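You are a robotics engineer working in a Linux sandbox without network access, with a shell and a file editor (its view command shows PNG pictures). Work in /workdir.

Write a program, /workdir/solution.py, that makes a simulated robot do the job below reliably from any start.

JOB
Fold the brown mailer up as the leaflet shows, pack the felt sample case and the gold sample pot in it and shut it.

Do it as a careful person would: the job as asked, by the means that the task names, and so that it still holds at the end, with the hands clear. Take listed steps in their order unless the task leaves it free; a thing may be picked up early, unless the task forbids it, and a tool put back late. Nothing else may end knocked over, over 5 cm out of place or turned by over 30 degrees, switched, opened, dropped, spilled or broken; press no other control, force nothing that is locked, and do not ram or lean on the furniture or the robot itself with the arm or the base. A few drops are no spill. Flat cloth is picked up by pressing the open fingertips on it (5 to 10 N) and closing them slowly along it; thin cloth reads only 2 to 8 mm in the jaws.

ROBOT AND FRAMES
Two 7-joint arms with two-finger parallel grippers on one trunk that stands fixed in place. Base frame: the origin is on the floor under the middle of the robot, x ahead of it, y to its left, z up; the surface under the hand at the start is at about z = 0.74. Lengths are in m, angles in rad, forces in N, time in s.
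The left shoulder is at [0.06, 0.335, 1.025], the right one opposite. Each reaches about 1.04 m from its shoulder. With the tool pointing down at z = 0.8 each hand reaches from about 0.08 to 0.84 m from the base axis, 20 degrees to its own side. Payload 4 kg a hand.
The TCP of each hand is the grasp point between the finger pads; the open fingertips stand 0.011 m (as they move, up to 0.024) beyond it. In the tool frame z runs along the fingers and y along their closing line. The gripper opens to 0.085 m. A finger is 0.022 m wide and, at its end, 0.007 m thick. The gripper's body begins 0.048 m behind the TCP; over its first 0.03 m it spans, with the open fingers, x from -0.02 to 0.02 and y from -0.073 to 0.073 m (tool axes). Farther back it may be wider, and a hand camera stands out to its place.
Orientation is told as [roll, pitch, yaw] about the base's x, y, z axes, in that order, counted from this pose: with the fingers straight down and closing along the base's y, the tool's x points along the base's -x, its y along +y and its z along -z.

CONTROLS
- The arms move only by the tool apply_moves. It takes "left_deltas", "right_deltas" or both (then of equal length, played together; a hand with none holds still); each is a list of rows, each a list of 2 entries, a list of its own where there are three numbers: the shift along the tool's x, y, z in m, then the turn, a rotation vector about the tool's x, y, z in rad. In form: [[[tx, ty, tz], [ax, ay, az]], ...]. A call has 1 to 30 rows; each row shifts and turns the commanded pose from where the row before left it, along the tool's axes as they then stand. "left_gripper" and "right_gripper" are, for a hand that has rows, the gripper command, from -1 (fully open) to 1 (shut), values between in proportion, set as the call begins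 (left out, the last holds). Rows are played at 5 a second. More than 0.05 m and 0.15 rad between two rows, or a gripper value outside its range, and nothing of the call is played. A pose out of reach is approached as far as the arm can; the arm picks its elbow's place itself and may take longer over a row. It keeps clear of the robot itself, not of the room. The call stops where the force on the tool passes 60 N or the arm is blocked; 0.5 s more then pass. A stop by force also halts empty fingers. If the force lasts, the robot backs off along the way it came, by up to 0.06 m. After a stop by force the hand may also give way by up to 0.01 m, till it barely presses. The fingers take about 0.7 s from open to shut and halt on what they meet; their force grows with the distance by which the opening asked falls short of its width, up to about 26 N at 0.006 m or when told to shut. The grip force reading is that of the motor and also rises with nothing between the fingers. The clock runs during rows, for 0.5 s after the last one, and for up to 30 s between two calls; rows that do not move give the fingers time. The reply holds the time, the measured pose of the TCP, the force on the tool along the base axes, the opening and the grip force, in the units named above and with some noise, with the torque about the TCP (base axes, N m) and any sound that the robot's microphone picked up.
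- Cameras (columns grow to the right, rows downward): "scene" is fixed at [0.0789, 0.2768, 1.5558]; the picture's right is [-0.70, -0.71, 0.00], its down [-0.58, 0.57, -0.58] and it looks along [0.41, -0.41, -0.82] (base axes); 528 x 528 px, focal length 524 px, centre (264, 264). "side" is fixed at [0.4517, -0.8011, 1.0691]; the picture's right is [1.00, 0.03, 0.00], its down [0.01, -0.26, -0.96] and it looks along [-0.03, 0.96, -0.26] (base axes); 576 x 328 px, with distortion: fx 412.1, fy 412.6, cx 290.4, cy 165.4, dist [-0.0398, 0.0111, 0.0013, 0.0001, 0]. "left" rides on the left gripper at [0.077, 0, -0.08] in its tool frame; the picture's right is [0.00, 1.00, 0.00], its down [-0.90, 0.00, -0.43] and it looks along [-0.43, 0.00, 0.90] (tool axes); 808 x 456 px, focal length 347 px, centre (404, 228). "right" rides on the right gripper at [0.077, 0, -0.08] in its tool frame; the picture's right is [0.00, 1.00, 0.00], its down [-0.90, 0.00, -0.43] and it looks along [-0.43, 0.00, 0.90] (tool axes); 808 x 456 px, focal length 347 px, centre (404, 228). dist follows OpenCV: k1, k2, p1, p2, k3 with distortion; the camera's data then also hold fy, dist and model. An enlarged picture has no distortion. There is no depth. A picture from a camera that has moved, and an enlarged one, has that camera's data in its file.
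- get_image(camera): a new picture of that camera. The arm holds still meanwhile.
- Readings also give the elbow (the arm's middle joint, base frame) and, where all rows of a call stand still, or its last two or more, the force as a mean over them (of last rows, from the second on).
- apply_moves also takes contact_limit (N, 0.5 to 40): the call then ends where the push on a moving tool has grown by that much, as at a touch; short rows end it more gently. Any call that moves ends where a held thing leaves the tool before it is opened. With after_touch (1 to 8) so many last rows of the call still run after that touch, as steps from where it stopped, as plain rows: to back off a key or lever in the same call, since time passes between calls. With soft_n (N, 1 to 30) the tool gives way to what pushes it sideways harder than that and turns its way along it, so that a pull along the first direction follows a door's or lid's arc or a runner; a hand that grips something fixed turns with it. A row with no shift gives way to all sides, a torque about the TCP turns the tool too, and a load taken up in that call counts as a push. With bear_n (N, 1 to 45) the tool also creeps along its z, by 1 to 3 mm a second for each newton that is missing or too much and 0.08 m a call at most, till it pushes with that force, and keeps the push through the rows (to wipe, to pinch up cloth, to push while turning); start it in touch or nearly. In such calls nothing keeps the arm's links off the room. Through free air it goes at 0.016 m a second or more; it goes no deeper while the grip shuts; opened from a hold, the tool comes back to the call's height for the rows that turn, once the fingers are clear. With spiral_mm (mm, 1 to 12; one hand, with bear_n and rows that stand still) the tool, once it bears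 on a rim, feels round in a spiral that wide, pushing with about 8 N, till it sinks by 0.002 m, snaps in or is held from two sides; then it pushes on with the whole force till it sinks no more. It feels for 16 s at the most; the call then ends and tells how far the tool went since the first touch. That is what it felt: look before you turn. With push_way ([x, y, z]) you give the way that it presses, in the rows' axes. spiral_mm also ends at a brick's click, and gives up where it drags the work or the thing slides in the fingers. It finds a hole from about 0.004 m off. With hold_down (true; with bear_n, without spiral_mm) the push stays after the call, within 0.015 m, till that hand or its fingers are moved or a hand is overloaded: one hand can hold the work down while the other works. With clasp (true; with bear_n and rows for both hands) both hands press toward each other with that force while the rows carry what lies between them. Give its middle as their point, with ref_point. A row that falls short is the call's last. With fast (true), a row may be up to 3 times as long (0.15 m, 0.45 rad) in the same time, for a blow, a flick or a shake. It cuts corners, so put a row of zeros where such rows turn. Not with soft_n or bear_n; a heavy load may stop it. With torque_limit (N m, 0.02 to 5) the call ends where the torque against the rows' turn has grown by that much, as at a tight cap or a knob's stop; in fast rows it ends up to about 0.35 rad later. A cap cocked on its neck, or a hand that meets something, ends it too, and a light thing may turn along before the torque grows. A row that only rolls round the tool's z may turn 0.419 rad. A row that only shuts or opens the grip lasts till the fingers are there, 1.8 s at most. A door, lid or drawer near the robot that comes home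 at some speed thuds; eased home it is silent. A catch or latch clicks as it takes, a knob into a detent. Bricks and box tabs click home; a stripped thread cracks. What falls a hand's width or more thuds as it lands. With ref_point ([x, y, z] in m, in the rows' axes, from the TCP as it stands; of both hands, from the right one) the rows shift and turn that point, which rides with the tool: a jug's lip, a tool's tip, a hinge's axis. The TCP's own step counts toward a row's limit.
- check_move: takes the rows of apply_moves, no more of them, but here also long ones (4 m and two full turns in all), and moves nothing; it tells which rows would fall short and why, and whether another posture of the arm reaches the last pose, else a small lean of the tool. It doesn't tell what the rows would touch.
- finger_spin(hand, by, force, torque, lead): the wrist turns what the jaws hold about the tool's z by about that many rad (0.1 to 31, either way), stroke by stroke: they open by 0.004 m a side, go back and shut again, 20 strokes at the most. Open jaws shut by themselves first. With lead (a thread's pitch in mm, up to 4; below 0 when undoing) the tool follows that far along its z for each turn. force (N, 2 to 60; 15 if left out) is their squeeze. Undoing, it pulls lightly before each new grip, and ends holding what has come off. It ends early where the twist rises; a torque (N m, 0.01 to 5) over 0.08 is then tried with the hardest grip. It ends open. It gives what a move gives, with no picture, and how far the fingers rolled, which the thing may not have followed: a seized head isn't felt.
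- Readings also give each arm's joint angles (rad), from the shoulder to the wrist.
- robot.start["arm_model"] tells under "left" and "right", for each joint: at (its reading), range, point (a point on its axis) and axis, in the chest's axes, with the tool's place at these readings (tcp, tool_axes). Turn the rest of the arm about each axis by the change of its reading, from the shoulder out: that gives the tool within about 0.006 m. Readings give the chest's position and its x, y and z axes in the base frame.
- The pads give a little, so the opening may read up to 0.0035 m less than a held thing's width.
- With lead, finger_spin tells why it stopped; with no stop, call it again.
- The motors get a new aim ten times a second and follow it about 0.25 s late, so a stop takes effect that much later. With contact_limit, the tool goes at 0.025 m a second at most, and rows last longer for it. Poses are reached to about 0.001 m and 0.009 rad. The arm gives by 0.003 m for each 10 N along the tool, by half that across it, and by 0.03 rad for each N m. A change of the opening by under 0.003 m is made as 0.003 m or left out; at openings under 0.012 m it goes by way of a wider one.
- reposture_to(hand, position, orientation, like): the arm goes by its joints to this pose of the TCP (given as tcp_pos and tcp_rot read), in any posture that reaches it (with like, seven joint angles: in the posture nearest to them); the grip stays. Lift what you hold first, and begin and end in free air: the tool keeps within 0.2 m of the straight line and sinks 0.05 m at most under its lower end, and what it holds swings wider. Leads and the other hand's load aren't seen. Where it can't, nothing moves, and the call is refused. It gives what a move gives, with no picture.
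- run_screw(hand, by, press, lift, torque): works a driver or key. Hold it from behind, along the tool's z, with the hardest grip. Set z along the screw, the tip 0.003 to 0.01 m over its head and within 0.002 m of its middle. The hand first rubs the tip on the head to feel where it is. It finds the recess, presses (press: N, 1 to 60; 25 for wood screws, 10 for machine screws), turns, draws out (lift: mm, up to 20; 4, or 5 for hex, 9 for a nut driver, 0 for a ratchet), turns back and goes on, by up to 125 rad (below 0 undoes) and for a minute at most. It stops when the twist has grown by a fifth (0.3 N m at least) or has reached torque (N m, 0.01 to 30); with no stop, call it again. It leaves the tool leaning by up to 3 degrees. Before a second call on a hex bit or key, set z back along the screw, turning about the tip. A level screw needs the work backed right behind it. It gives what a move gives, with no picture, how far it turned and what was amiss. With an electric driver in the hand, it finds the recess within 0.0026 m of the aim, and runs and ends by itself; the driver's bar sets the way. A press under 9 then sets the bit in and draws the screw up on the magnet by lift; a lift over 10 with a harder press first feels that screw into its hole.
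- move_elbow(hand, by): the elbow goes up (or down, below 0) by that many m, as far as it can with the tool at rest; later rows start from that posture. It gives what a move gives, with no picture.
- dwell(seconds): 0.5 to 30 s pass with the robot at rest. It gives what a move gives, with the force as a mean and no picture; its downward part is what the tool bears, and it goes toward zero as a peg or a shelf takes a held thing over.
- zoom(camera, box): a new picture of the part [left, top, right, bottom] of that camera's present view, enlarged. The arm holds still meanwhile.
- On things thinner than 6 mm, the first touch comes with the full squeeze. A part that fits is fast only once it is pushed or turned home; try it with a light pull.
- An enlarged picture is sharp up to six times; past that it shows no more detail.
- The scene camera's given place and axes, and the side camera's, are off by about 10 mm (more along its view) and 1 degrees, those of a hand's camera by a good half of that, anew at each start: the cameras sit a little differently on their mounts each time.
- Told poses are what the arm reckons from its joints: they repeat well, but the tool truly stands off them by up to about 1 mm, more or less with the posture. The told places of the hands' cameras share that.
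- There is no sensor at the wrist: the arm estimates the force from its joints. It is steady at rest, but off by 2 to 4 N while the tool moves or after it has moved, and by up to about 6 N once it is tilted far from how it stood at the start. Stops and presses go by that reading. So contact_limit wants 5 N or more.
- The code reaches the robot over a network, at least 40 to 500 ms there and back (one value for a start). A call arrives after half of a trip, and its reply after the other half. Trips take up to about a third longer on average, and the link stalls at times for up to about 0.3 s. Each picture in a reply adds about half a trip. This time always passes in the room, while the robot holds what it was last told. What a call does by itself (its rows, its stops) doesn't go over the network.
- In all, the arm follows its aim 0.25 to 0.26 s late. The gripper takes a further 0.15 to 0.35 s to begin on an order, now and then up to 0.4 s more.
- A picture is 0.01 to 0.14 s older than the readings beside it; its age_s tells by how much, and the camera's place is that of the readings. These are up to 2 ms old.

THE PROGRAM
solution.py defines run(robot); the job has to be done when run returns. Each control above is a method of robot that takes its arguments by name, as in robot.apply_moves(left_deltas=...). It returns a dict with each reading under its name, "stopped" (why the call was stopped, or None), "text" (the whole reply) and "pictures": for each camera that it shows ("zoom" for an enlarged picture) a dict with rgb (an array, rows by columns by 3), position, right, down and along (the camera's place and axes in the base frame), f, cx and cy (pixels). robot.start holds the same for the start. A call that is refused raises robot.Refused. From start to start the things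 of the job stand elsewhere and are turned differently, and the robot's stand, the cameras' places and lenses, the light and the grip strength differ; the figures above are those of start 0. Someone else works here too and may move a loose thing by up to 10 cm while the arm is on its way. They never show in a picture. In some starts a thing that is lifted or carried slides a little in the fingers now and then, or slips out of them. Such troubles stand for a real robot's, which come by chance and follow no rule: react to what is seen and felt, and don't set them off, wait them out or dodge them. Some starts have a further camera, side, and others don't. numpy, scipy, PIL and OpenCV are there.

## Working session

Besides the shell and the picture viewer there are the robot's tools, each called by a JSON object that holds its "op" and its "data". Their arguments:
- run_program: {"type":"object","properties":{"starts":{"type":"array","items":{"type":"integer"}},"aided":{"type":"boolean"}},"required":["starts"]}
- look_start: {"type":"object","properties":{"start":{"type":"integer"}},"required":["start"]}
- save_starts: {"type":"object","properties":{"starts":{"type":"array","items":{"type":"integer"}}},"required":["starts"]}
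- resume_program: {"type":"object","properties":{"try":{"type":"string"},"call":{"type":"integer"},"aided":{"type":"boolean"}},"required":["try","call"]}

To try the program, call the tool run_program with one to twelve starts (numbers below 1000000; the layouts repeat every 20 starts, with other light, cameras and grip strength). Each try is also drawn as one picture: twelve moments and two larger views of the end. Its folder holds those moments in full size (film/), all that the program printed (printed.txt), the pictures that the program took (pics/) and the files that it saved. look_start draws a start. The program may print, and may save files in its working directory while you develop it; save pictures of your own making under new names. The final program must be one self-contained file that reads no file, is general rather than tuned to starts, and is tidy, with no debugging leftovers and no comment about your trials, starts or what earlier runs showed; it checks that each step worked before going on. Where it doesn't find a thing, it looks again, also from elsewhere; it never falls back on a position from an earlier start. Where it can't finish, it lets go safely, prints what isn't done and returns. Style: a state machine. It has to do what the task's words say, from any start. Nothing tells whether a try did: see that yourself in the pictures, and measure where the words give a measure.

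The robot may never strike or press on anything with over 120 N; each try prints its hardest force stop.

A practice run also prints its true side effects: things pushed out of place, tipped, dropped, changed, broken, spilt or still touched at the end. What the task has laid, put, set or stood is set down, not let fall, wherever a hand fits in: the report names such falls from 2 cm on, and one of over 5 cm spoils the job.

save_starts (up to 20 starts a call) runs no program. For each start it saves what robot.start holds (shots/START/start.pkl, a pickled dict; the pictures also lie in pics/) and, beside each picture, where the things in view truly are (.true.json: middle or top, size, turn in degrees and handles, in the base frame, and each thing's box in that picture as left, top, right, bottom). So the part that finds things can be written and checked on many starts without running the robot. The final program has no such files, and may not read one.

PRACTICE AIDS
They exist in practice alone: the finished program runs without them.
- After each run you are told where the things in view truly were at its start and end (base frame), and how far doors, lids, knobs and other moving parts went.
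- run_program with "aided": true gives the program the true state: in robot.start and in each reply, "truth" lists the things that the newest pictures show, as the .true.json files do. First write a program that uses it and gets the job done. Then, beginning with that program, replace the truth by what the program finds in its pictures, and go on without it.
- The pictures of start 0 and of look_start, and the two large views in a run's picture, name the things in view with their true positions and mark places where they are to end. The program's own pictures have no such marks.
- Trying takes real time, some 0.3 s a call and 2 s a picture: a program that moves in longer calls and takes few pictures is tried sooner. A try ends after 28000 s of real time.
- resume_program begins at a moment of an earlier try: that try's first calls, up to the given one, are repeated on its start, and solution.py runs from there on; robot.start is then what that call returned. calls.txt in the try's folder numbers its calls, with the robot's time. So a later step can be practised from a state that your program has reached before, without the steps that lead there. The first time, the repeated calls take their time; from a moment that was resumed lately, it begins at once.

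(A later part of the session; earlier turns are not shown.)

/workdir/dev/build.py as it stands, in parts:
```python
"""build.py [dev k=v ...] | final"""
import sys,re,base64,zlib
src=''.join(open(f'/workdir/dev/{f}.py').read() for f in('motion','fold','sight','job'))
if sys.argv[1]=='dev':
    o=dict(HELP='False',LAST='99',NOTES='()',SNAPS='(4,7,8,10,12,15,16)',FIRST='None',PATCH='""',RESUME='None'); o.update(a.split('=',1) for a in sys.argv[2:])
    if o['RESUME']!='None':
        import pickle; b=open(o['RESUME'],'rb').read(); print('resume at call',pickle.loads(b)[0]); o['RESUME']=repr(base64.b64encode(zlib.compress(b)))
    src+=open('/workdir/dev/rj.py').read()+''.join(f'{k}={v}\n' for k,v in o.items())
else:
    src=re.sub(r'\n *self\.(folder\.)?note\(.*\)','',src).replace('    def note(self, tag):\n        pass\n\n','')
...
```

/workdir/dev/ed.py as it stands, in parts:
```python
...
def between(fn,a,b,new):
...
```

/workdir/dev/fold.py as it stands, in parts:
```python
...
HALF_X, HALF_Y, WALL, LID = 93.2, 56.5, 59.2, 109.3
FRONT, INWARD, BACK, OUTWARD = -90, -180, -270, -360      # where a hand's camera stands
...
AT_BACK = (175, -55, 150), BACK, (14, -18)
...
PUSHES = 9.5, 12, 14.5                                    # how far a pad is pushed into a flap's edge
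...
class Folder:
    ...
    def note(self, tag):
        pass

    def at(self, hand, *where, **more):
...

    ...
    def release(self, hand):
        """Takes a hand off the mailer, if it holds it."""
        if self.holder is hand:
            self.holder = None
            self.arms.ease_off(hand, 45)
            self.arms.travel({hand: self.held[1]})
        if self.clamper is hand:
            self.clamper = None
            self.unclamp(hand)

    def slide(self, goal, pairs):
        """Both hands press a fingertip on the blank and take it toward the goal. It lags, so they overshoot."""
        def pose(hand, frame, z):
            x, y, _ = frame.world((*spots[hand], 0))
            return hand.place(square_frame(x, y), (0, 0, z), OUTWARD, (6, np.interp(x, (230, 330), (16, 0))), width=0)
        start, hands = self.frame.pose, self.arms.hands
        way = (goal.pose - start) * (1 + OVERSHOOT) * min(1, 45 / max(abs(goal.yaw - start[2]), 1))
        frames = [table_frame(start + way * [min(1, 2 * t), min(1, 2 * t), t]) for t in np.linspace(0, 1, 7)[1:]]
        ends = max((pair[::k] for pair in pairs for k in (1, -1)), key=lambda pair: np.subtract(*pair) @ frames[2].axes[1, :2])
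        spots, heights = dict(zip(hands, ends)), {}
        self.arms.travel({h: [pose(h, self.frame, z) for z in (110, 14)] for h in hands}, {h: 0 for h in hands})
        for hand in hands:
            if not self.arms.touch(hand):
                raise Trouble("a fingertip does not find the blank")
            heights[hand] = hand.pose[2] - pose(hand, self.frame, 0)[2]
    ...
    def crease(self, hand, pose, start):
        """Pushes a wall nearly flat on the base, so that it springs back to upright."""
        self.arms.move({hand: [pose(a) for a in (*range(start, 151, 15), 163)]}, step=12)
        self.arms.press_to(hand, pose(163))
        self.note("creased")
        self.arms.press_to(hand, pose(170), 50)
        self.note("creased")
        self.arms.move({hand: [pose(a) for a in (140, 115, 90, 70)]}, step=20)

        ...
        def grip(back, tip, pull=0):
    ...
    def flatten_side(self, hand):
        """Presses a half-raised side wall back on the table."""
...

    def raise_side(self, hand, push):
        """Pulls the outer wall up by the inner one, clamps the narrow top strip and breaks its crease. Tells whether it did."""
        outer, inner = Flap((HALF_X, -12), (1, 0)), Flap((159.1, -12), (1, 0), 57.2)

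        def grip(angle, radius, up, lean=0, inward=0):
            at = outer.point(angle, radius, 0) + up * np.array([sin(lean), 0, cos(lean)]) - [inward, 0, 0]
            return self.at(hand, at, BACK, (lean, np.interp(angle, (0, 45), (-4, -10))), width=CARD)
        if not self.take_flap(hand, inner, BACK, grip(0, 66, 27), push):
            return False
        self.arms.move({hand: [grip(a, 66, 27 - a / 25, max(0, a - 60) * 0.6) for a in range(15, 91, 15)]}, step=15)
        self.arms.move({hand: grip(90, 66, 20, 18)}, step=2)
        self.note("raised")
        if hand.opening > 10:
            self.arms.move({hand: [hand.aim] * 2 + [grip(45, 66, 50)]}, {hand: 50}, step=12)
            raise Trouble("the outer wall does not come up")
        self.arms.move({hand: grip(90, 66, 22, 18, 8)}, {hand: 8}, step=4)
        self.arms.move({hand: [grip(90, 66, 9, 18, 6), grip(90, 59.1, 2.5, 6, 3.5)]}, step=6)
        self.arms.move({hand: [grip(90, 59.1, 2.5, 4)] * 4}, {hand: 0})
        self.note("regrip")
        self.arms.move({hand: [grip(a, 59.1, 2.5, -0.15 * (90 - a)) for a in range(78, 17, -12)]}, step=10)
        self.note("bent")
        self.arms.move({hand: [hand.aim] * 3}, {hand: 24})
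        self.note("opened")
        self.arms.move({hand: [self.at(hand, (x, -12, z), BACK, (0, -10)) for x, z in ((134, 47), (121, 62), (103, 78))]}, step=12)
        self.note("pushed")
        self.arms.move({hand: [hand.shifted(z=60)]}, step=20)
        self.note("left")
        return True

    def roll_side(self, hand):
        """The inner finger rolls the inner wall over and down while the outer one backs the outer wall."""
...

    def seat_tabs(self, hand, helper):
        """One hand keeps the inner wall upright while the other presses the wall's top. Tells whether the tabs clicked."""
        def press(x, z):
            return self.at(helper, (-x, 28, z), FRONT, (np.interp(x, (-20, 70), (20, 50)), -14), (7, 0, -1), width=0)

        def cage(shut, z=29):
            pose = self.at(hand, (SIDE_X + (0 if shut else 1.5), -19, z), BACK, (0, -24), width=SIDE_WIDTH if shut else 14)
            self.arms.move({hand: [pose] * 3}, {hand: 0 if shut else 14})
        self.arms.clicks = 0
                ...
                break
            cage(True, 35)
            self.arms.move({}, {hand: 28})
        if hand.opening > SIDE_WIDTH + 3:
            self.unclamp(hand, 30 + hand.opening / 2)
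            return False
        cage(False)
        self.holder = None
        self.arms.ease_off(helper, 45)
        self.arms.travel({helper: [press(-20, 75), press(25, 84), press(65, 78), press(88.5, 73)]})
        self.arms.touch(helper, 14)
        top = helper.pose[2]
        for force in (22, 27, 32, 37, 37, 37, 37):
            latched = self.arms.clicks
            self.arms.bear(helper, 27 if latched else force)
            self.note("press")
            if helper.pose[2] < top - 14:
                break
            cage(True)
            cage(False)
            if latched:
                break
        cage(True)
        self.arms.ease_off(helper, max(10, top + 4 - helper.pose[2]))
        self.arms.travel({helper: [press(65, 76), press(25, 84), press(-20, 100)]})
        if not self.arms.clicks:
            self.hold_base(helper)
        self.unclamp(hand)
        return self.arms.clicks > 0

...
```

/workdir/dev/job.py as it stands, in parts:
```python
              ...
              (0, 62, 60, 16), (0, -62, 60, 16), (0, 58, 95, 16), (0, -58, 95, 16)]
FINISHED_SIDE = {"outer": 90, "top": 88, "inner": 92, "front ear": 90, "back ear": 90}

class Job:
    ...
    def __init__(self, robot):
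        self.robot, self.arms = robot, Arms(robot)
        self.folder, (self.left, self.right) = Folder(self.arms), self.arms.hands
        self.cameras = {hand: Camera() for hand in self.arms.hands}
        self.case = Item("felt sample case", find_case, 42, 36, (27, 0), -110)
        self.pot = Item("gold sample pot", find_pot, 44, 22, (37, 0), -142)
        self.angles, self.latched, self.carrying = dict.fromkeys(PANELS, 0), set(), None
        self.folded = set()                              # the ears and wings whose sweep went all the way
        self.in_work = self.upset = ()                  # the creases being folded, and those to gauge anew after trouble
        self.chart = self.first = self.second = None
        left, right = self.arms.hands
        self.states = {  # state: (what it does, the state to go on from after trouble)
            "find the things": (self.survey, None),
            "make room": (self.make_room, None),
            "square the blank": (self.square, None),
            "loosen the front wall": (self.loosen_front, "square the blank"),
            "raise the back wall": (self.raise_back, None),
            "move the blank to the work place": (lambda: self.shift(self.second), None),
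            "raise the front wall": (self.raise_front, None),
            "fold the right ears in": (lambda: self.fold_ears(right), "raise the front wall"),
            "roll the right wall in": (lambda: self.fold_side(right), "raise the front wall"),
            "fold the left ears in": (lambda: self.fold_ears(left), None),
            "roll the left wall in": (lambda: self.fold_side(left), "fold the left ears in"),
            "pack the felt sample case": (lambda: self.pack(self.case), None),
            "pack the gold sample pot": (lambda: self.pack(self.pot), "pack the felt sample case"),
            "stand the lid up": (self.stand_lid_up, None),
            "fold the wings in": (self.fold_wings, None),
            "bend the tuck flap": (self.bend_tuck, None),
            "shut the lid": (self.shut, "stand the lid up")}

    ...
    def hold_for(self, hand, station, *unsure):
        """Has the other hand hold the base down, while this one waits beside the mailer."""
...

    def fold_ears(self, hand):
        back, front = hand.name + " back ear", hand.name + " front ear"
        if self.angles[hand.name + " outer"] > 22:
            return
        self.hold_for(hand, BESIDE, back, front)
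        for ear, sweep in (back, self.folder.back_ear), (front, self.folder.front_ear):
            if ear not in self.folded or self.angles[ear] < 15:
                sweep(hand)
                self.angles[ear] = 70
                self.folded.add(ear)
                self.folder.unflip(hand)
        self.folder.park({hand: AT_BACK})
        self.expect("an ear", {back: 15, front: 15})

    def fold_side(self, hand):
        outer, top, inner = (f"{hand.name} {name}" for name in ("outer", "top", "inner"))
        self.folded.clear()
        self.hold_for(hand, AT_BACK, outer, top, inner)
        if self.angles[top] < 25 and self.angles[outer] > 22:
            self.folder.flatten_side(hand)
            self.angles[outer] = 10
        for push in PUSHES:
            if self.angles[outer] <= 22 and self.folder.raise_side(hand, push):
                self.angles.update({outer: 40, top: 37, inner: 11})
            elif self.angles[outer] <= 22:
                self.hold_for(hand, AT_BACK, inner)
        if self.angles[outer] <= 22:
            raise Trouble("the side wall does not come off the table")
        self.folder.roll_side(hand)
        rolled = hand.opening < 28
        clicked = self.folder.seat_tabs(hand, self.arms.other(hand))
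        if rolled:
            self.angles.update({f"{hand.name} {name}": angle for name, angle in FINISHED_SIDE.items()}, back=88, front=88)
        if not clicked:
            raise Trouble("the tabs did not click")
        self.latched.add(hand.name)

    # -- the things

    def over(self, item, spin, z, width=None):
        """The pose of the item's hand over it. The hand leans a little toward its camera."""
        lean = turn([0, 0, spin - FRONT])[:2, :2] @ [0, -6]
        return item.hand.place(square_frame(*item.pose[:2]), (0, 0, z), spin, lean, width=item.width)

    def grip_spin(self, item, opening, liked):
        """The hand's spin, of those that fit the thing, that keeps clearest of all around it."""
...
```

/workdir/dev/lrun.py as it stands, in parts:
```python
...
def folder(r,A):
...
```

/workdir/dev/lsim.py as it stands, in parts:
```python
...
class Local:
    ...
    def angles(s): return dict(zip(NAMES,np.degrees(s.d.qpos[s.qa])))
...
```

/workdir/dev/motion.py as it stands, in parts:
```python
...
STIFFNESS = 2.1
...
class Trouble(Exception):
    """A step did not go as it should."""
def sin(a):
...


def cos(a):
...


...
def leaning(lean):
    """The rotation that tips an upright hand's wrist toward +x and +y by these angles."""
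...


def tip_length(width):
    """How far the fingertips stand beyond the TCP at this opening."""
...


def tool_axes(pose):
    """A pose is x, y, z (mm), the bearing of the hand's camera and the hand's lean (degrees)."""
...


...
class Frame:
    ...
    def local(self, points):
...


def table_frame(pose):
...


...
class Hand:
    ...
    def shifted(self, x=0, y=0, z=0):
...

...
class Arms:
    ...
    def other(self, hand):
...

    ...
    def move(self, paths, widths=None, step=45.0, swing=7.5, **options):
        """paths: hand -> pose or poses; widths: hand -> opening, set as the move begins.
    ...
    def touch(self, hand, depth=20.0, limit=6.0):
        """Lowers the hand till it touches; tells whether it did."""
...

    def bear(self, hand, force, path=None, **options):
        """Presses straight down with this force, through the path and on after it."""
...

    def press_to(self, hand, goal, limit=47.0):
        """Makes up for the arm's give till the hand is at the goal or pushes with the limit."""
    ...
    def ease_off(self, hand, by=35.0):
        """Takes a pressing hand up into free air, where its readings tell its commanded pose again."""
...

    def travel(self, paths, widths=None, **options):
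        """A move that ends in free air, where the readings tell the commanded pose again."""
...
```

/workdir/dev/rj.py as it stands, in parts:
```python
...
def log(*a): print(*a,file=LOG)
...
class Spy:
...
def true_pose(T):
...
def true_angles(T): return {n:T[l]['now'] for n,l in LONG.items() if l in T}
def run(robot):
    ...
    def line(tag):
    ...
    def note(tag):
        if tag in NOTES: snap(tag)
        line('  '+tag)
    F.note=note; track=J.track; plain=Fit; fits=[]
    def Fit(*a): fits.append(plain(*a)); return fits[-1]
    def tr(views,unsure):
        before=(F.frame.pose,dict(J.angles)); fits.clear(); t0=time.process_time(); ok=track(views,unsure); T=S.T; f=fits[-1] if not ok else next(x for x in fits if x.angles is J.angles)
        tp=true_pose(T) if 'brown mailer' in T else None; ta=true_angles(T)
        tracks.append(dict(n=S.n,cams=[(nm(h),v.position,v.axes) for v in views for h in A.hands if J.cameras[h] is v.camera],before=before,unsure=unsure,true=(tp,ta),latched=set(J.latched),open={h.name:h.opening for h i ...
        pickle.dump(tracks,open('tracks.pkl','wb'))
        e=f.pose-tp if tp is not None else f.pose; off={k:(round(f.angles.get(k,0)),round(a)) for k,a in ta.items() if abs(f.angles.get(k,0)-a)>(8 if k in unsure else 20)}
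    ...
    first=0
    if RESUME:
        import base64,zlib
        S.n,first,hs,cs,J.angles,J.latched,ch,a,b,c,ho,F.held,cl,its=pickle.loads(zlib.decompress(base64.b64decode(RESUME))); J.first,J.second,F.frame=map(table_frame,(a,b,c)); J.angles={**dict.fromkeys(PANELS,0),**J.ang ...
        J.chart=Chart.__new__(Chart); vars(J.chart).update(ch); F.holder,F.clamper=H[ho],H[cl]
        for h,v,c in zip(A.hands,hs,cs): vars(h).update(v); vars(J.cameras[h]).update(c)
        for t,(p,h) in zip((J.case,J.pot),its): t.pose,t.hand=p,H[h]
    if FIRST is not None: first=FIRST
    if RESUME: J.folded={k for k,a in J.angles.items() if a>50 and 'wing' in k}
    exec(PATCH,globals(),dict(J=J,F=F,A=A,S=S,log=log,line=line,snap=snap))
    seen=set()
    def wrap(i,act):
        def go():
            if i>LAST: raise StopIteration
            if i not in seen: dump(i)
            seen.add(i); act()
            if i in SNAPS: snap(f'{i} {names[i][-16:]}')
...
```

```bash
cd /workdir && cat > dev/lh <<'E'
bash /tmp/lg | grep -v "^    see" | sed -E 's/ (tuck|[lr]wing)-?[0-9]\b//g; s/ E[0-9]+ q6.*//; s/ t[0-9]+ \[[^]]*\] -?[0-9.]+//' | cut -c1-150
E
cp dev/lh /tmp/lh; grep -vE "^  (lifted|pinched|regrip|bent|opened|left|outside|behind)" runs/045_*/log.txt | sed -E 's/(front|back)([0-9]+)/\U\1\E\2/g' | bash /tmp/lh
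```

```text
  swung    #115 0 FRONT30 BACK125 lid7 tuck-28 L[-3,-1,32]w55 R[0,3,4]w3
  creased  #127 0 FRONT30 BACK162 rbe-73 lbe-73 L[-3,-2,30]w55 R[9,-4,37]w0
  creased  #128 0 FRONT29 BACK164 rbe-79 lbe-79 L[-3,-2,31]w55 R[11,-7,47]w0
4 he back wall #132 0 BACK94 rbe-39 lbe-39 L[-3,-1,34]w55 R[0,0,-1]w0
5 e work place #152 0 rbe-39 lbe-39 L[0,-2,-2]w85 R[0,3,-2]w85
  creased  #169 0 FRONT162 BACK88 rfe-79 rbe-39 lfe-79 lbe-39 L[-4,5,32]w0 R[-10,0,28]w0
  creased  #170 0 FRONT162 BACK88 rfe-79 rbe-39 lfe-79 lbe-39 L[-3,4,31]w0 R[-16,-4,50]w0
6 e front wall #176 0 FRONT93 BACK88 rbe-39 lfe-43 lbe-39 L[-4,5,32]w0 R[0,1,-1]w85
  ear      #186 0 FRONT93 BACK83 rfe-43 rbe132 lfe-43 lbe-39 L[-2,6,32]w0 R[1,1,-2]w0
  # 189 repost r E 286 [-1.1  0.2 -1.3  2.4  0.3  0.3 -2. ]
  ear      #191 0 FRONT82 BACK83 rfe141 rbe66 lfe-43 lbe-39 L[-2,6,31]w0 R[2,-1,0]w0
TROUBLE it found no way there; nothing moved
trouble    #195 0 FRONT82 BACK83 rfe71 rbe66 lfe-43 lbe-39 L[-2,6,31]w0 R[1,2,-1]w0
    q [ 0.1  1.  -0.9  1.8  1.   0.7  1.6] [ 0.6  0.   0.6  2.5  2.6 -0.3 -2.7]
  # 201 move_e l E 317 [ 0.1  0.3 -0.6  1.6  0.2  1.3  2.3]
  # 203 repost r E 317 [-0.7  0.1 -0.8  2.4 -0.2  0.3  0.1]
6 e front wall #210 0 FRONT82 rfe71 rbe66 lfe-43 L[1,-1,-1]w0 R[0,1,-1]w85
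7 ight ears in #220 0 FRONT82 BACK83 rfe71 rbe66 lfe-43 lbe-39 L[-6,6,32]w0 R[1,1,-1]w85
  raised   #231 1 FRONT84 BACK82 rtop-3 rin-14 lfe-42 lbe-34 lout2 L[-3,0,31]w0 R[3,-1,-12]w4
  pushed   #238 0 FRONT81 BACK80 rfe84 rbe83 rout66 rtop38 rin6 lfe-42 lbe-34 L[-2,2,31]w0 R[0,-1,-1]w24
  roll     #241 0 FRONT81 BACK80 rfe78 rbe77 rout46 rtop36 rin5 lfe-42 lbe-34 L[-1,2,30]w0 R[1,2,0]w48
  roll     #244 0 FRONT82 BACK80 rtop54 rin15 lfe-42 lbe-34 L[-1,2,30]w0 R[1,1,1]w48
  roll     #247 0 FRONT82 BACK81 rfe97 rbe97 rtop72 rin61 lfe-42 lbe-34 L[-1,2,32]w0 R[1,-4,3]w37
  shut     #251 0 FRONT82 BACK82 rtop68 rin112 lfe-42 lbe-34 L[-1,2,32]w0 R[-2,-5,1]w10
  # 256 move_e l E 180 [ 0.6  0.8  0.   2.   1.  -0.7  1.4]
  press    #259 1 FRONT82 BACK82 rtop73 rin99 lbe-34 L[-6,5,16]w0 R[0,-3,0]w15
  press    #262 0 FRONT82 BACK82 rtop68 rin112 lbe-34 L[-2,0,-2]w0 R[-1,-1,1]w16
TROUBLE the tabs did not click
trouble    #274 0 FRONT82 BACK82 rfe80 rbe80 rtop41 rin68 lfe-42 lbe-34 L[-6,6,32]w0 R[1,1,-1]w30
    q [ 0.9  0.8  0.4  1.8  2.3 -0.6  0.1] [ 1.3  0.3  1.2  2.4 -0.8  0.5  0.5]
  # 280 repost l E 271 [ 1.4  0.1  0.9  2.4 -0.2  0.3  2.8]
6 e front wall #286 0 FRONT82 rfe80 rbe80 rout49 rtop41 rin68 lfe-42 L[2,-2,-1]w0 R[-1,2,0]w85
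7 ight ears in #286 0 FRONT82 rfe80 rbe80 rout49 rtop41 rin68 lfe-42 L[2,-2,-1]w0 R[-1,2,0]w85
TROUBLE the side wall does not come off the table
trouble    #330 0 FRONT82 BACK80 rfe72 rbe68 rout9 rin117 lfe-42 lbe-34 L[-6,1,30]w0 R[1,2,-1]w40
    q [ 0.6  0.8 -0.   1.8 -0.3  0.4  2.7] [ 1.2  0.2  1.3  2.4 -0.9  0.6  0.9]
6 e front wall #341 0 FRONT82 rfe72 rbe68 rout9 rtop66 rin117 lfe-42 L[0,-3,-3]w0 R[0,1,0]w85
  ear      #350 0 FRONT81 BACK79 lid-6 rbe137 rwing60 rout12 rtop54 rin100 lfe-42 lbe-34 L[-4,3,31]w0 R[-1,-4,-1]w0
  # 353 stopped in row 15 (left hand): the force on the tool passed its limit at 60 N
TROUBLE stopped in row 15 (left hand): the force on the tool passed its limit at 60 N
trouble    #354 0 FRONT81 BACK80 rbe70 rout15 rtop40 rin66 lfe-39 lbe-34 L[1,1,1]w0 R[1,0,0]w0
    q [ 0.6  0.8 -0.1  1.8 -0.2  0.4  2.6] [ 0.9  0.8  0.9  2.4 -1.9  0.9  1.5]
6 e front wall #366 0 FRONT81 rfe73 rbe70 rwing27 rout15 rtop39 rin66 lfe-39 L[1,0,-2]w0 R[-2,1,-2]w85
  ear      #375 0 FRONT84 BACK81 rfe140 rbe70 rout19 rtop42 rin72 lfe-38 lbe-34 L[0,15,33]w0 R[4,-23,-2]w0
7 ight ears in #379 0 FRONT81 BACK81 rfe76 rbe70 rout14 lfe-37 lbe-34 L[4,9,33]w0 R[1,1,0]w0
TROUBLE the side wall does not come off the table
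trouble    #429 0 FRONT81 BACK80 rfe76 rbe72 rout9 rin117 lfe-37 lbe-34 L[-6,5,31]w0 R[2,2,0]w40
    q [ 0.6  0.8 -0.1  1.8 -0.1  0.4  2.2] [ 0.9  0.5  1.2  2.1 -1.1  1.   1.3]
  # 444 repost l E 297 [ 0.5  0.2  0.1  2.3 -0.4  0.3 -0.1]
TROUBLE the mailer does not get to its place
trouble    #531 0 rfe76 rout12 rtop64 rin118 lfe-38 lbe-31 L[1,-2,-1]w61 R[-1,1,0]w60
    q [ 0.8  0.5  0.5  1.8 -0.4  0.9 -1.6] [ 1.1  0.8  1.6  2.1 -1.   1.3 -0.7]
  # 539 move_e l E 280 [ 0.3  0.5 -0.6  1.8  0.3  1.   2.2]
6 e front wall #543 0 FRONT81 rfe76 rbe71 rwing27 rout12 rtop64 rin118 lfe-38 L[1,-2,-4]w61 R[-1,2,0]w85
  # 551 right hand out of reach, row 12 (row 12: joint 4 at its end ; short by 0.021 m and 0.122 rad)
TROUBLE the right hand does not reach
trouble    #552 0 FRONT81 BACK79 rbe71 rwing27 rout12 rtop64 rin118 lfe-38 lbe-30 L[-6,7,30]w0 R[-1,3,1]w0
    q [ 0.4  0.8 -0.4  1.7  0.4  0.5  1.9] [ 0.2  1.5  1.1  0.  -1.4  2.  -1.6]
  # 555 right hand out of reach, row 1 (row 1: joint 4 at its end ; short by 0.009 m and 0.0 rad)
  # 556 right hand out of reach, row 2 (row 2: joint 4, 6 at its end ; short by 0.03 m and 0.017 rad)
6 e front wall #562 0 FRONT78 rfe76 rbe71 rwing27 rout12 rtop64 rin118 lfe-30 L[1,-4,-1]w0 R[0,2,0]w85
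  # 570 right hand out of reach, row 11 (row 11: joint 4 at its end ; short by 0.007 m and 0.035 rad)
TROUBLE the right hand does not reach
trouble    #571 0 FRONT79 BACK79 rbe71 rwing27 rout12 rtop64 rin118 lfe-32 lbe-30 L[-8,7,31]w0 R[1,2,0]w0
    q [ 0.4  0.8 -0.4  1.7  0.4  0.5  1.9] [ 0.2  1.5  0.9  0.  -1.3  2.  -1.5]
  # 574 right hand out of reach, row 1 (row 1: joint 4 at its end ; short by 0.009 m and 0.0 rad)
  # 575 right hand out of reach, row 2 (row 2: joint 4, 6 at its end ; short by 0.03 m and 0.017 rad)
```

```bash
cd /workdir && python - <<'E'
import sys; sys.path.insert(0,'dev'); from ed import *
sub('fold','''        self.note("creased")
        self.arms.press_to(hand, pose(170), 50)
''','')
sub('fold','''    def seat_tabs(self, hand, helper):''','''    def prop_walls(self, hand):
        """Pushes the front and back walls upright. While they lean out, their ears jam under the side wall's top."""
        def pose(way, y, z):
            return self.at(hand, (50, way * y, z), FRONT, (14, 0), (0, -11 * way, 0), width=0)
        self.arms.travel({hand: [pose(-1, 10, 85), pose(-1, 78, 85), pose(-1, 76, 48)]})
        self.arms.move({hand: pose(-1, HALF_Y, 48)}, step=8)
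        self.note("propped")
        self.arms.travel({hand: [pose(-1, 76, 50), pose(-1, 76, 90), pose(1, 0, 242), pose(1, 112, 242), pose(1, 112, 195)]})
        self.arms.move({hand: pose(1, HALF_Y - 6, 195)}, step=12)
        self.note("propped")
        self.arms.travel({hand: [pose(1, 85, 195), pose(1, 85, 242), pose(1, 0, 242), pose(1, 0, 120)]})

    def seat_tabs(self, hand, helper, first):''')
sub('fold','''        self.arms.ease_off(helper, 45)
        self.arms.travel({helper: [press(-20, 75)''','''        self.arms.ease_off(helper, 45)
        if first:
            self.prop_walls(helper)
        self.arms.travel({helper: [press(-20, 75)''')
sub('job','''self.folder.seat_tabs(hand, self.arms.other(hand))''','''self.folder.seat_tabs(hand, self.arms.other(hand), not self.latched)''')
E
grep -A4 "^trouble" runs/044_start309/log.txt | grep -B1 -A3 " q \[" | head -0; awk '/^TROUBLE the tabs/{f=1} f&&/see/{print; if(n++>2) exit}' runs/044_start309/log.txt | cut -c1-200;  awk '/^TROUBLE the tabs/{f=1} f&&/see/{print; if(n++>2) exit}' runs/044_start313/log.txt | cut -c1-200
python dev/build.py dev RESUME=runs/044_start309/state8.pkl FIRST=6 LAST=8 'SNAPS=()' PATCH='"J.states.pop(list(J.states)[0]) if 0 else 0"'
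```

```text
    see #282 True 1 [ 0.4  1.1 -0. ] n348 e0.9 b0.000 d0.2 1.7s
    see #285 True 1 [ 0.5  0.7 -0. ] n365 e0.7 b0.000 d0.1 1.4s
    see #290 True 1 [0.2 0.1 0. ] n216 e0.8 b0.000 d0.2 1.2s rin(74,65)
    see #302 True 1 [0.2 0.1 0. ] n226 e0.9 b0.004 d0.2 0.7s
    see #264 True 1 [-0.6 -0.2  0. ] n343 e1.1 b0.000 d0.2 1.5s rin(98,67)
    see #267 True 1 [-0.6  1.6 -0. ] n335 e0.8 b0.000 d0.2 1.2s rtop(22,41) rin(87,67)
    see #272 True 1 [-0.2  0.6  0.1] n213 e0.7 b0.000 d0.2 1.3s rin(81,67)
    see #343 True 1 [-1.1  0.5 -0.3] n252 e0.7 b0.000 d0.1 1.1s
resume at call 198
1717 lines
```

{"op": "resume_program", "data": {"try": "044_start309", "call": 198, "aided": true}}

```text
start 309: the program ran to its end; ended at 472 s after 89 calls; force stops 0; side effects: assay box flap is still touched; picture: runs/046_start309/film.png
truly, at the start (base frame, m): brown mailer middle [0.5, 0.042, 0.741], turned -124.0 degrees; felt sample case middle [0.378, 0.26, 0.748], turned -16.0 degrees; brown mailer inside top [0.504, 0.039, 0.743], turned -124.0 degrees; gold sample pot middle [0.423, -0.209, 0.748], turned -97.0 degrees; brown mailer left front ear middle [0.493, 0.184, 0.741], turned to -0.0 degrees (shut 90.0, open 0.0); brown mailer left wall top middle [0.586, 0.172, 0.741], turned to 0.0 degrees (shut 90.0, open 0.0); brown mailer left inner wall middle [0.604, 0.198, 0.741], turned to 0.0 degrees (shut 90.0, open 0.0); brown mailer left outer wall middle [0.568, 0.144, 0.741], turned to -0.0 degrees (shut 90.0, open 0.0); brown mailer front wall middle [0.429, 0.089, 0.741], turned to 0.0 degrees (shut 90.0, open 0.0); brown mailer right inner wall middle [0.396, -0.115, 0.741], turned to 0.0 degrees (shut 90.0, open 0.0);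 brown mailer left back ear middle [0.634, 0.091, 0.741], turned to 0.0 degrees (shut 90.0, open 0.0); brown mailer right wall top middle [0.414, -0.088, 0.741], turned to 0.0 degrees (shut 90.0, open 0.0); brown mailer right back ear middle [0.507, -0.101, 0.741], turned to 0.0 degrees (shut 90.0, open 0.0); brown mailer right outer wall middle [0.432, -0.061, 0.741], turned to -0.0 degrees (shut 90.0, open 0.0); brown mailer right lid wing middle [0.586, -0.139, 0.741], turned to 0.0 degrees (shut 90.0, open 0.0); brown mailer back wall middle [0.572, -0.006, 0.741], turned to -0.0 degrees (shut 90.0, open 0.0)
truly, at the end (base frame, m): brown mailer middle [0.454, -0.059, 0.743], turned -89.0 degrees; felt sample case middle [0.378, 0.26, 0.748], turned -16.0 degrees; brown mailer inside top [0.458, -0.059, 0.744], turned -89.0 degrees; gold sample pot middle [0.356, -0.326, 0.748], turned -89.0 degrees; brown mailer lid middle [0.52, -0.058, 0.855], turned to -2.2 degrees (shut 90.0, open 0.0); brown mailer tuck flap middle [0.514, -0.058, 0.933], turned to 30.3 degrees (shut 90.0, open 0.0); brown mailer left lid wing middle [0.518, 0.046, 0.856], turned to 0.2 degrees (shut 90.0, open 0.0); brown mailer back wall middle [0.512, -0.058, 0.771], turned to 87.7 degrees (shut 90.0, open 0.0); brown mailer front wall middle [0.397, -0.06, 0.773], turned to 88.1 degrees (shut 90.0, open 0.0); brown mailer right wall top middle [0.457, -0.149, 0.802], turned to 93.3 degrees (shut 90.0, open 0.0); brown mailer right lid wing middle [0.521, -0.161, 0.856], turned to 1.1 degrees (shut 90.0, open 0.0); brown mailer right front ear middle [0.423, -0.149, 0.773], turned to 89.5 degrees (shut 90.0, open 0.0); brown mailer left back ear middle [0.524, 0.053, 0.769], turned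 to -32.9 degrees (shut 90.0, open 0.0); brown mailer right inner wall middle [0.456, -0.145, 0.772], turned to 86.0 degrees (shut 90.0, open 0.0); brown mailer right outer wall middle [0.456, -0.152, 0.773], turned to 89.5 degrees (shut 90.0, open 0.0); brown mailer right back ear middle [0.489, -0.148, 0.771], turned to 89.5 degrees (shut 90.0, open 0.0)
truly, parts that move: brown mailer left front ear turns from 90 (shut) to 0 (open) degrees: -0 at the start, -78.9 to 0.1 on the way, -40.1 at the end; brown mailer left wall top turns from 90 (shut) to 0 (open) degrees: 0 at the start, -0.6 to 0.5 on the way, -0.1 at the end; brown mailer left inner wall turns from 90 (shut) to 0 (open) degrees: 0 at the start, 0 to 0.7 on the way, 0.1 at the end; brown mailer left outer wall turns from 90 (shut) to 0 (open) degrees: -0 at the start, -0.5 to 2.5 on the way, 0.2 at the end; brown mailer front wall turns from 90 (shut) to 0 (open) degrees: 0 at the start, 0 to 161.7 on the way, 88.1 at the end; brown mailer right inner wall turns from 90 (shut) to 0 (open) degrees: 0 at the start, -13.9 to 118.6 on the way, 86 at the end; brown mailer left back ear turns from 90 (shut) to 0 (open) degrees: 0 at the start, -71.8 to 0.4 on the way, -32.9 at the end; brown mailer right wall top turns from 90 (shut) to 0 (open) degrees: 0 at the start, -3.3 to 95 on the way, 93.3 at the end
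```

```bash
cd /workdir && grep -vE "^  (lifted|pinched|regrip|bent|opened|left|outside|behind|roll|pushed|raised)" runs/046_*/log.txt | sed -E 's/(front|back)([0-9]+)/\U\1\E\2/g' | bash /tmp/lh | tail -16; echo; awk '/^TROUBLE the tabs/{f=1} f{print; if(n++>13) exit}' runs/044_start309/log.txt | sed -E 's/ L\[.*//' | cut -c1-170 | tail -8
```

```text
6 e front wall #206 0 FRONT82 rfe71 rbe68 lfe-41 L[0,-2,-3]w0 R[-1,2,0]w85
  ear      #215 0 FRONT82 BACK82 rfe101 rbe132 lfe-41 lbe-35 L[-4,7,32]w0 R[-1,1,0]w0
  # 218 repost r E 237 [-1.1  0.2 -1.2  2.4  0.3  0.3 -2. ]
  ear      #220 0 FRONT81 BACK81 rfe140 rbe72 lfe-41 lbe-35 L[-4,6,31]w0 R[2,0,-1]w0
7 ight ears in #224 0 FRONT81 BACK81 rfe74 rbe72 lfe-41 lbe-35 L[-3,6,31]w0 R[1,1,-1]w0
  shut     #254 0 FRONT82 BACK82 rtop66 rin113 lfe-40 lbe-33 L[-1,1,32]w0 R[0,-4,0]w9
  propped  #259 0 FRONT84 BACK82 rtop63 rin115 lfe-40 L[1,-2,-2]w0 R[1,0,0]w12
  propped  #263 0 FRONT84 BACK88 lid3 rtop62 rin114 lbe-33 L[0,-1,0]w0 R[0,0,0]w12
  press    #269 2 FRONT84 BACK82 tuck41 rtop66 rin110 lbe-33 L[-4,6,19]w0 R[1,-3,0]w12
  # 272 heard: click, click
  press    #272 4 FRONT88 BACK83 tuck41 rtop84 rin96 lbe-33 L[-1,5,26]w0 R[2,-3,-2]w15
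  press    #275 2 FRONT88 BACK88 tuck41 rtop95 lbe-33 L[-5,7,27]w0 R[2,-4,0]w14
8 ight wall in #287 1 FRONT88 BACK88 lid-2 tuck30 lbe-33 L[-1,-2,-3]w0 R[1,1,0]w30

    see #285 True 1 [ 0.5  0.7 -0. ] n365 e0.7 b0.000 d0.1 1.4s
    see #290 True 1 [0.2 0.1 0. ] n216 e0.8 b0.000 d0.2 1.2s rin(74,65)
  lifted   #294 t478 [453 -57] -89.0 0 front83 back81 rfe96 rbe70 rout11 rtop70 rin113 lfe-40 lbe-31
  pinched  #298 t484 [453 -57] -89.0 0 front83 back81 rfe74 rbe70 rout11 rtop70 rin113 lfe-40 lbe-31
    see #302 True 1 [0.2 0.1 0. ] n226 e0.9 b0.004 d0.2 0.7s
  lifted   #305 t496 [453 -58] -89.0 0 front82 back80 rfe99 rbe70 rout10 rtop70 rin113 lfe-40 lbe-31
  pinched  #309 t502 [453 -58] -89.0 0 front82 back80 rfe74 rbe70 rout10 rtop70 rin113 lfe-40 lbe-31
    see #313 True 1 [0.2 0.1 0.1] n224 e0.9 b0.004 d0.2 0.6s rin(97,113)
```

```bash
cd /workdir && grep -E "^  (shut|propped|press|raised|roll)|^7|^8" runs/046_*/log.txt | cut -c1-110; tail -2 runs/046_*/printed.txt; ls runs/046_start309/film
```

```text
7 ight ears in #224 t374 [449 -59] -89.0 0 front81 back81 rfe74 rbe72 lfe-41 lbe-35 L[-3,6,31]w0 R[1,1,-1]w0 E
  raised   #235 t395 [450 -63] -89.0 1 front84 back82 rfe89 rbe89 rout89 rtop-3 rin-14 lfe-40 lbe-33 lout2 L[-
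  roll     #244 t414 [451 -63] -89.0 0 front81 back80 rfe78 rbe77 rout46 rtop33 rin7 lfe-40 lbe-33 L[-2,1,32]w
  roll     #247 t418 [451 -63] -89.0 0 front81 back80 rfe89 rbe90 rout90 rtop50 rin18 lfe-40 lbe-33 L[-2,1,32]
  roll     #250 t423 [451 -63] -89.0 0 front82 back81 rfe93 rbe96 rout91 rtop70 rin65 lfe-40 lbe-33 L[-2,1,32]
  shut     #254 t428 [451 -63] -89.0 0 front82 back82 rfe90 rbe90 rout90 rtop66 rin113 lfe-40 lbe-33 L[-1,1,32
  propped  #259 t436 [455 -63] -92.0 0 front84 back82 rfe90 rbe90 rout90 rtop63 rin115 lfe-40 L[1,-2,-2]w0 R[1
  propped  #263 t442 [447 -61] -87.0 0 front84 back88 lid3 tuck4 rfe90 rbe90 rout90 rtop62 rin114 lbe-33 L[0,-
  press    #269 t451 [451 -62] -88.0 2 front84 back82 tuck41 rfe90 rbe90 rout90 rtop66 rin110 lbe-33 L[-4,6,19
  press    #272 t454 [453 -62] -89.0 4 front88 back83 tuck41 rfe90 rbe90 rout90 rtop84 rin96 lbe-33 L[-1,5,26]
  press    #275 t458 [454 -63] -90.0 2 front88 back88 tuck41 rfe90 rbe90 rout90 rtop95 rin86 lbe-33 L[-5,7,27]
8 ight wall in #287 t472 [454 -59] -89.0 1 front88 back88 lid-2 tuck30 rfe90 rbe90 rout90 rtop93 rin86 lbe-33 
00_137s.png
01_152s.png
02_172s.png
03_194s.png
04_216s.png
05_242s.png
06_285s.png
07_320s.png
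08_361s.png
09_403s.png
10_448s.png
11_472s.png
```

```bash
cd /workdir && python - <<'E'
import sys; sys.path.insert(0,'dev'); from ed import *
between('fold','''        def pose(way, y, z):
            return self.at(hand, (50, way''','''    def seat_tabs(''','''        def pose(way, y, z):
            return self.at(hand, (25, way * y, z), FRONT, (25, 0), (0, -11 * way, 0), width=0)
        self.arms.travel({hand: [pose(-1, 10, 85), pose(-1, 78, 85), pose(-1, 76, 48)]})
        self.arms.move({hand: pose(-1, HALF_Y - 8, 48)}, step=8)
        self.note("propped")
        self.arms.travel({hand: [pose(-1, 68, 50), pose(-1, 68, 90), pose(-1, 20, 242), pose(1, 112, 242), pose(1, 112, 195)]})
        self.arms.move({hand: pose(1, HALF_Y - 8, 195)}, step=12)
        self.note("propped")
        self.arms.travel({hand: [pose(1, 85, 195), pose(1, 85, 242), pose(-1, 10, 242), pose(-1, 10, 90)]})

''')
sub('fold','''        if first:
            self.prop_walls(helper)
''','''        if first:
            self.prop_walls(helper)
            cage(True)
            cage(False)
''')
sub('job','''        if self.angles[hand.name + " outer"] > 22:
            return''','''        if self.angles[hand.name + " outer"] > 22 or hand.name + " top" in self.folded:
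            return''')
between('job','''    def fold_side(self, hand):''','''    # -- the things''','''    def raise_side(self, hand):
        outer, top, inner = (f"{hand.name} {name}" for name in ("outer", "top", "inner"))
        if self.angles[top] < 25 and self.angles[outer] > 22:
            self.folder.flatten_side(hand)
            self.angles[outer] = 10
        for push in PUSHES:
            if self.angles[outer] <= 22 and self.folder.raise_side(hand, push):
                self.angles.update({outer: 40, top: 37, inner: 11})
            elif self.angles[outer] <= 22:
                self.hold_for(hand, AT_BACK, inner)
        if self.angles[outer] <= 22:
            raise Trouble("the side wall does not come off the table")

    def fold_side(self, hand):
        def named(angles):
            return {f"{hand.name} {name}": angle for name, angle in angles.items()}
        self.folded -= {hand.name + " back ear", hand.name + " front ear"}
        self.hold_for(hand, AT_BACK, *named(SPRUNG_SIDE))
        if hand.name + " top" not in self.folded:
            self.raise_side(hand)
        self.folder.roll_side(hand)
        if hand.opening < 28:
            self.folded.add(hand.name + " top")
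            self.angles.update(named(SPRUNG_SIDE))
        if not self.folder.seat_tabs(hand, self.arms.other(hand), not self.latched):
            raise Trouble("the tabs did not click")
        self.angles.update(named(FINISHED_SIDE), back=88, front=88)
        self.latched.add(hand.name)

''')
sub('job','''FINISHED_SIDE = {''','''SPRUNG_SIDE = {"outer": 49, "top": 40, "inner": 66}       # rolled in, but let go before its tabs have clicked
FINISHED_SIDE = {''')
sub('job','''# the ears and wings whose sweep went all the way''','''# the creases whose sweep went all the way''')
sub('rj','''if a>50 and 'wing' in k}''','''if a>50 and ('wing' in k or 'ear' in k)}''')
E
python dev/build.py dev RESUME=runs/044_start309/state8.pkl FIRST=6 LAST=8 'SNAPS=()'
```

```text
resume at call 198
1726 lines
```

{"op": "resume_program", "data": {"try": "044_start309", "call": 198, "aided": true}}

```text
start 309: the program ran to its end; ended at 623 s after 184 calls; force stops 1, the hardest at 60 N; side effects: none; picture: runs/047_start309/film.png
truly, at the start (base frame, m): brown mailer middle [0.5, 0.042, 0.741], turned -124.0 degrees; felt sample case middle [0.378, 0.26, 0.748], turned -16.0 degrees; brown mailer inside top [0.504, 0.039, 0.743], turned -124.0 degrees; gold sample pot middle [0.423, -0.209, 0.748], turned -97.0 degrees; brown mailer left front ear middle [0.493, 0.184, 0.741], turned to -0.0 degrees (shut 90.0, open 0.0); brown mailer left wall top middle [0.586, 0.172, 0.741], turned to 0.0 degrees (shut 90.0, open 0.0); brown mailer left inner wall middle [0.604, 0.198, 0.741], turned to 0.0 degrees (shut 90.0, open 0.0); brown mailer left outer wall middle [0.568, 0.144, 0.741], turned to -0.0 degrees (shut 90.0, open 0.0); brown mailer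 front wall middle [0.429, 0.089, 0.741], turned to 0.0 degrees (shut 90.0, open 0.0); brown mailer right inner wall middle [0.396, -0.115, 0.741], turned to 0.0 degrees (shut 90.0, open 0.0); brown mailer left back ear middle [0.634, 0.091, 0.741], turned to 0.0 degrees (shut 90.0, open 0.0); brown mailer right wall top middle [0.414, -0.088, 0.741], turned to 0.0 degrees (shut 90.0, open 0.0); brown mailer right back ear middle [0.507, -0.101, 0.741], turned to 0.0 degrees (shut 90.0, open 0.0); brown mailer right outer wall middle [0.432, -0.061, 0.741], turned to -0.0 degrees (shut 90.0, open 0.0); brown mailer right lid wing middle [0.586, -0.139, 0.741], turned to 0.0 degrees (shut 90.0, open 0.0); brown mailer back wall middle [0.572, -0.006, 0.741], turned to -0.0 degrees (shut 90.0, open 0.0)
truly, at the end (base frame, m): brown mailer middle [0.47, -0.042, 0.741], turned -93.0 degrees; felt sample case middle [0.378, 0.26, 0.748], turned -16.0 degrees; brown mailer inside top [0.474, -0.043, 0.743], turned -93.0 degrees; gold sample pot middle [0.356, -0.326, 0.748], turned -89.0 degrees; brown mailer lid middle [0.529, -0.045, 0.855], turned to 0.8 degrees (shut 90.0, open 0.0); brown mailer tuck flap middle [0.529, -0.045, 0.936], turned to 3.6 degrees (shut 90.0, open 0.0); brown mailer left lid wing middle [0.534, 0.058, 0.856], turned to 0.1 degrees (shut 90.0, open 0.0); brown mailer back wall middle [0.527, -0.045, 0.771], turned to 88.0 degrees (shut 90.0, open 0.0); brown mailer right lid wing middle [0.507, -0.139, 0.857], turned to 54.9 degrees (shut 90.0, open 0.0); brown mailer front wall middle [0.414, -0.04, 0.771], turned to 90.8 degrees (shut 90.0, open 0.0); brown mailer right wall top middle [0.465, -0.133, 0.801], turned to 82.0 degrees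 (shut 90.0, open 0.0); brown mailer right inner wall middle [0.465, -0.129, 0.772], turned to 97.2 degrees (shut 90.0, open 0.0); brown mailer right front ear middle [0.434, -0.131, 0.769], turned to 89.5 degrees (shut 90.0, open 0.0); brown mailer right back ear middle [0.498, -0.134, 0.771], turned to 89.5 degrees (shut 90.0, open 0.0); brown mailer right outer wall middle [0.465, -0.136, 0.771], turned to 89.6 degrees (shut 90.0, open 0.0); brown mailer left front ear middle [0.404, 0.07, 0.77], turned to -37.8 degrees (shut 90.0, open 0.0)
truly, parts that move: brown mailer left front ear turns from 90 (shut) to 0 (open) degrees: -0 at the start, -41.3 to -0 on the way, -37.8 at the end; brown mailer left wall top turns from 90 (shut) to 0 (open) degrees: 0 at the start, -0.2 to 0.6 on the way, -0.1 at the end; brown mailer left inner wall turns from 90 (shut) to 0 (open) degrees: 0 at the start, 0 to 0.3 on the way, 0.1 at the end; brown mailer left outer wall turns from 90 (shut) to 0 (open) degrees: -0 at the start, -0.1 to 5.1 on the way, 0.2 at the end; brown mailer front wall turns from 90 (shut) to 0 (open) degrees: 0 at the start, 0 to 91.5 on the way, 90.8 at the end; brown mailer right inner wall turns from 90 (shut) to 0 (open) degrees: 0 at the start, -15.3 to 119.2 on the way, 97.2 at the end; brown mailer left back ear turns from 90 (shut) to 0 (open) degrees: 0 at the start, -32.4 to 0 on the way, -32.3 at the end; brown mailer right wall top turns from 90 (shut) to 0 (open) degrees: 0 at the start, -3.3 to 83.3 on the way, 82 at the end
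Trouble at 'roll the right wall in': stopped in row 2 (left hand): the force on the tool passed its limit at 60 N (the readings are from after the stop); the commanded pose is now the measured one
```

```bash
cd /workdir && grep -E "^  (shut|propped|press)|^8|TROUB|^  #" runs/047_*/log.txt | sed -E 's/ r(fe|be|out)(89|90)//g; s/ l[fb]e-[0-9]+//g' | cut -c1-150
```

```text
  # 218 repost r E 237 [-1.1  0.2 -1.3  2.4  0.3  0.3 -2. ]
  # 234 stopped in row 2 (left hand): the force on the tool passed its limit at 60 N (the readings are from after the stop); the commanded pose is now
TROUBLE stopped in row 2 (left hand): the force on the tool passed its limit at 60 N (the readings are from after the stop); the commanded pose is now
  # 252 repost l E 310 [ 0.5  0.1  0.1  2.3 -0.4  0.3  0. ]
  # 283 move_e l E 260 [ 0.5  0.4 -0.3  1.8  0.1  1.   2.3]
  shut     #331 t549 [467 -50] -93.0 0 front82 back82 rwing72 rtop62 rin117 L[-2,0,32]w0 R[-3,-9,6]w9 E205 q6 [ 0.4 -0. ]
  # 336 move_e l E 285 [ 0.2  0.7 -0.5  2.  -0.2  0.3  2.8]
  # 338 move_e l E 281 [ 0.2  0.7 -0.5  2.  -0.2  0.3  2.9]
  propped  #338 t558 [472 -48] -96.0 0 front92 back82 rwing71 rtop59 rin113 L[-1,-1,-2]w0 R[-1,-1,0]w15 E295 q6 [ 0.3 -0. ]
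  # 340 move_e l E 297 [ 0.2  0.5 -0.4  1.8 -0.3  0.7  2.8]
  propped  #344 t568 [466 -46] -92.0 0 front92 back91 tuck4 rwing71 rtop59 rin112 L[-2,-1,-1]w0 R[0,-1,0]w15 E317 q6 [ 0.7 -0. ]
  # 347 move_e l E 266 [ 0.4  0.5 -0.2  1.7 -0.4  0.8  3. ]
  # 352 move_e l E 243 [ 0.3  0.7 -0.3  1.9  1.4 -0.4  1.2]
  press    #355 t588 [467 -46] -93.0 2 front91 back88 tuck4 rwing55 rtop72 rin100 L[-5,4,19]w0 R[0,-3,-1]w15 E334 q6 [-0.6 -0. ]
  press    #358 t593 [469 -46] -94.0 3 front91 back88 tuck4 rwing55 rtop71 rin104 L[-4,3,28]w0 R[1,-4,-1]w15 E212 q6 [-0.6 -0. ]
  press    #361 t597 [471 -47] -94.0 3 front91 back88 tuck4 rwing55 rtop69 rin109 L[-4,6,30]w0 R[0,-4,0]w15 E212 q6 [-0.6 -0. ]
  press    #364 t600 [472 -47] -95.0 3 front91 back88 tuck4 rwing55 rtop69 rin109 L[-7,3,38]w0 R[1,-5,0]w15 E211 q6 [-0.6 -0. ]
  press    #367 t604 [473 -47] -95.0 3 front91 back88 tuck4 rwing55 rtop72 rin108 L[-4,6,37]w0 R[1,-4,0]w15 E211 q6 [-0.6 -0. ]
  # 369 heard: click, click
  press    #370 t608 [473 -47] -95.0 3 front91 back88 tuck4 rwing55 rtop83 rin97 L[-4,3,28]w0 R[1,-5,1]w15 E211 q6 [-0.6 -0. ]
8 ight wall in #382 t623 [470 -42] -93.0 0 front91 back88 tuck4 rwing55 rtop82 rin97 L[1,0,-4]w0 R[0,2,0]w30 E215 q6 [-0.6 -0. ]
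```

```bash
cd /workdir && cp dev/fold.py /tmp/fold47.py && python - <<'E'
import sys; sys.path.insert(0,'dev'); from ed import *
between('fold','''        cage(False)
        self.holder = None''','''        self.arms.ease_off(helper, max(10''','''        self.holder = None
        self.arms.ease_off(helper, 45)
        self.arms.travel({helper: [press(-20, 75), press(25, 84), press(65, 78), press(88.5, 73)]})
        self.arms.touch(helper, 14)
        top = helper.pose[2]
        self.note("touch")
        for force in (20, 25, 30, 35):
            self.arms.bear(helper, force)
            self.note("press")
            cage(False)
            self.note("open")
            self.arms.bear(helper, force + 5)
            self.note("press")
            if self.arms.clicks or helper.pose[2] < top - 14:
                break
            self.arms.bear(helper, 8)
            self.note("light")
            cage(True)
            self.note("shut")
        cage(True)
''')
sub('fold','''        self.arms.move({hand: grip(90, 66, 22, 18, 8)}, {hand: 8}, step=4)
''','''        self.arms.move({hand: hand.shifted(z=min(0, hand.force[2]) / STIFFNESS)}, step=3)
        self.note("eased")
        self.arms.move({hand: [hand.aim] * 2 + [grip(90, 66, 22, 18, 8)]}, {hand: 8}, step=4)
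''')
sub('rj','''        line('  '+tag)
''','''        line('  '+tag)
        ta=true_angles(S.T)
        if tag in('shut','touch','press','open','light') and 'brown mailer' in S.T:
            sd='right' if not J.latched else 'left'; hp=A.left if sd=='right' else A.right; k=1 if sd=='right' else -1
            if sd+' top' in ta and sd+' inner' in ta:
                t,i=ta[sd+' top'],ta[sd+' inner']; tf=table_frame(true_pose(S.T)); ed=tf.local(hp.pose[:3]+tool_axes(hp.pose)@[0,0,tip_length(0)+1]+leaning(hp.pose[4:])@tf.axes@[-7*k,0,0])
                log(f'  = {tag:6s} top{t} in{i} tabx{93.2-6.8*sin(t)-59.9*sin(180-t-i):.1f} z{60.5+6.8*cos(t)-59.9*cos(180-t-i):.1f} f{ta.get("front")} b{ta.get("back")} tilt{S.T["brown mailer"]["tilt"]} edge({k*ed[0]:.1f},{ed[2]:.1f}) F{hp.force.round().astype(int).tolist()} w{A.other(hp).opening:.1f} clicks{A.clicks}')
''')
E
python dev/build.py dev RESUME=runs/044_start311/state8.pkl FIRST=8 LAST=8 'SNAPS=()'
```

```text
resume at call 178
1733 lines
```

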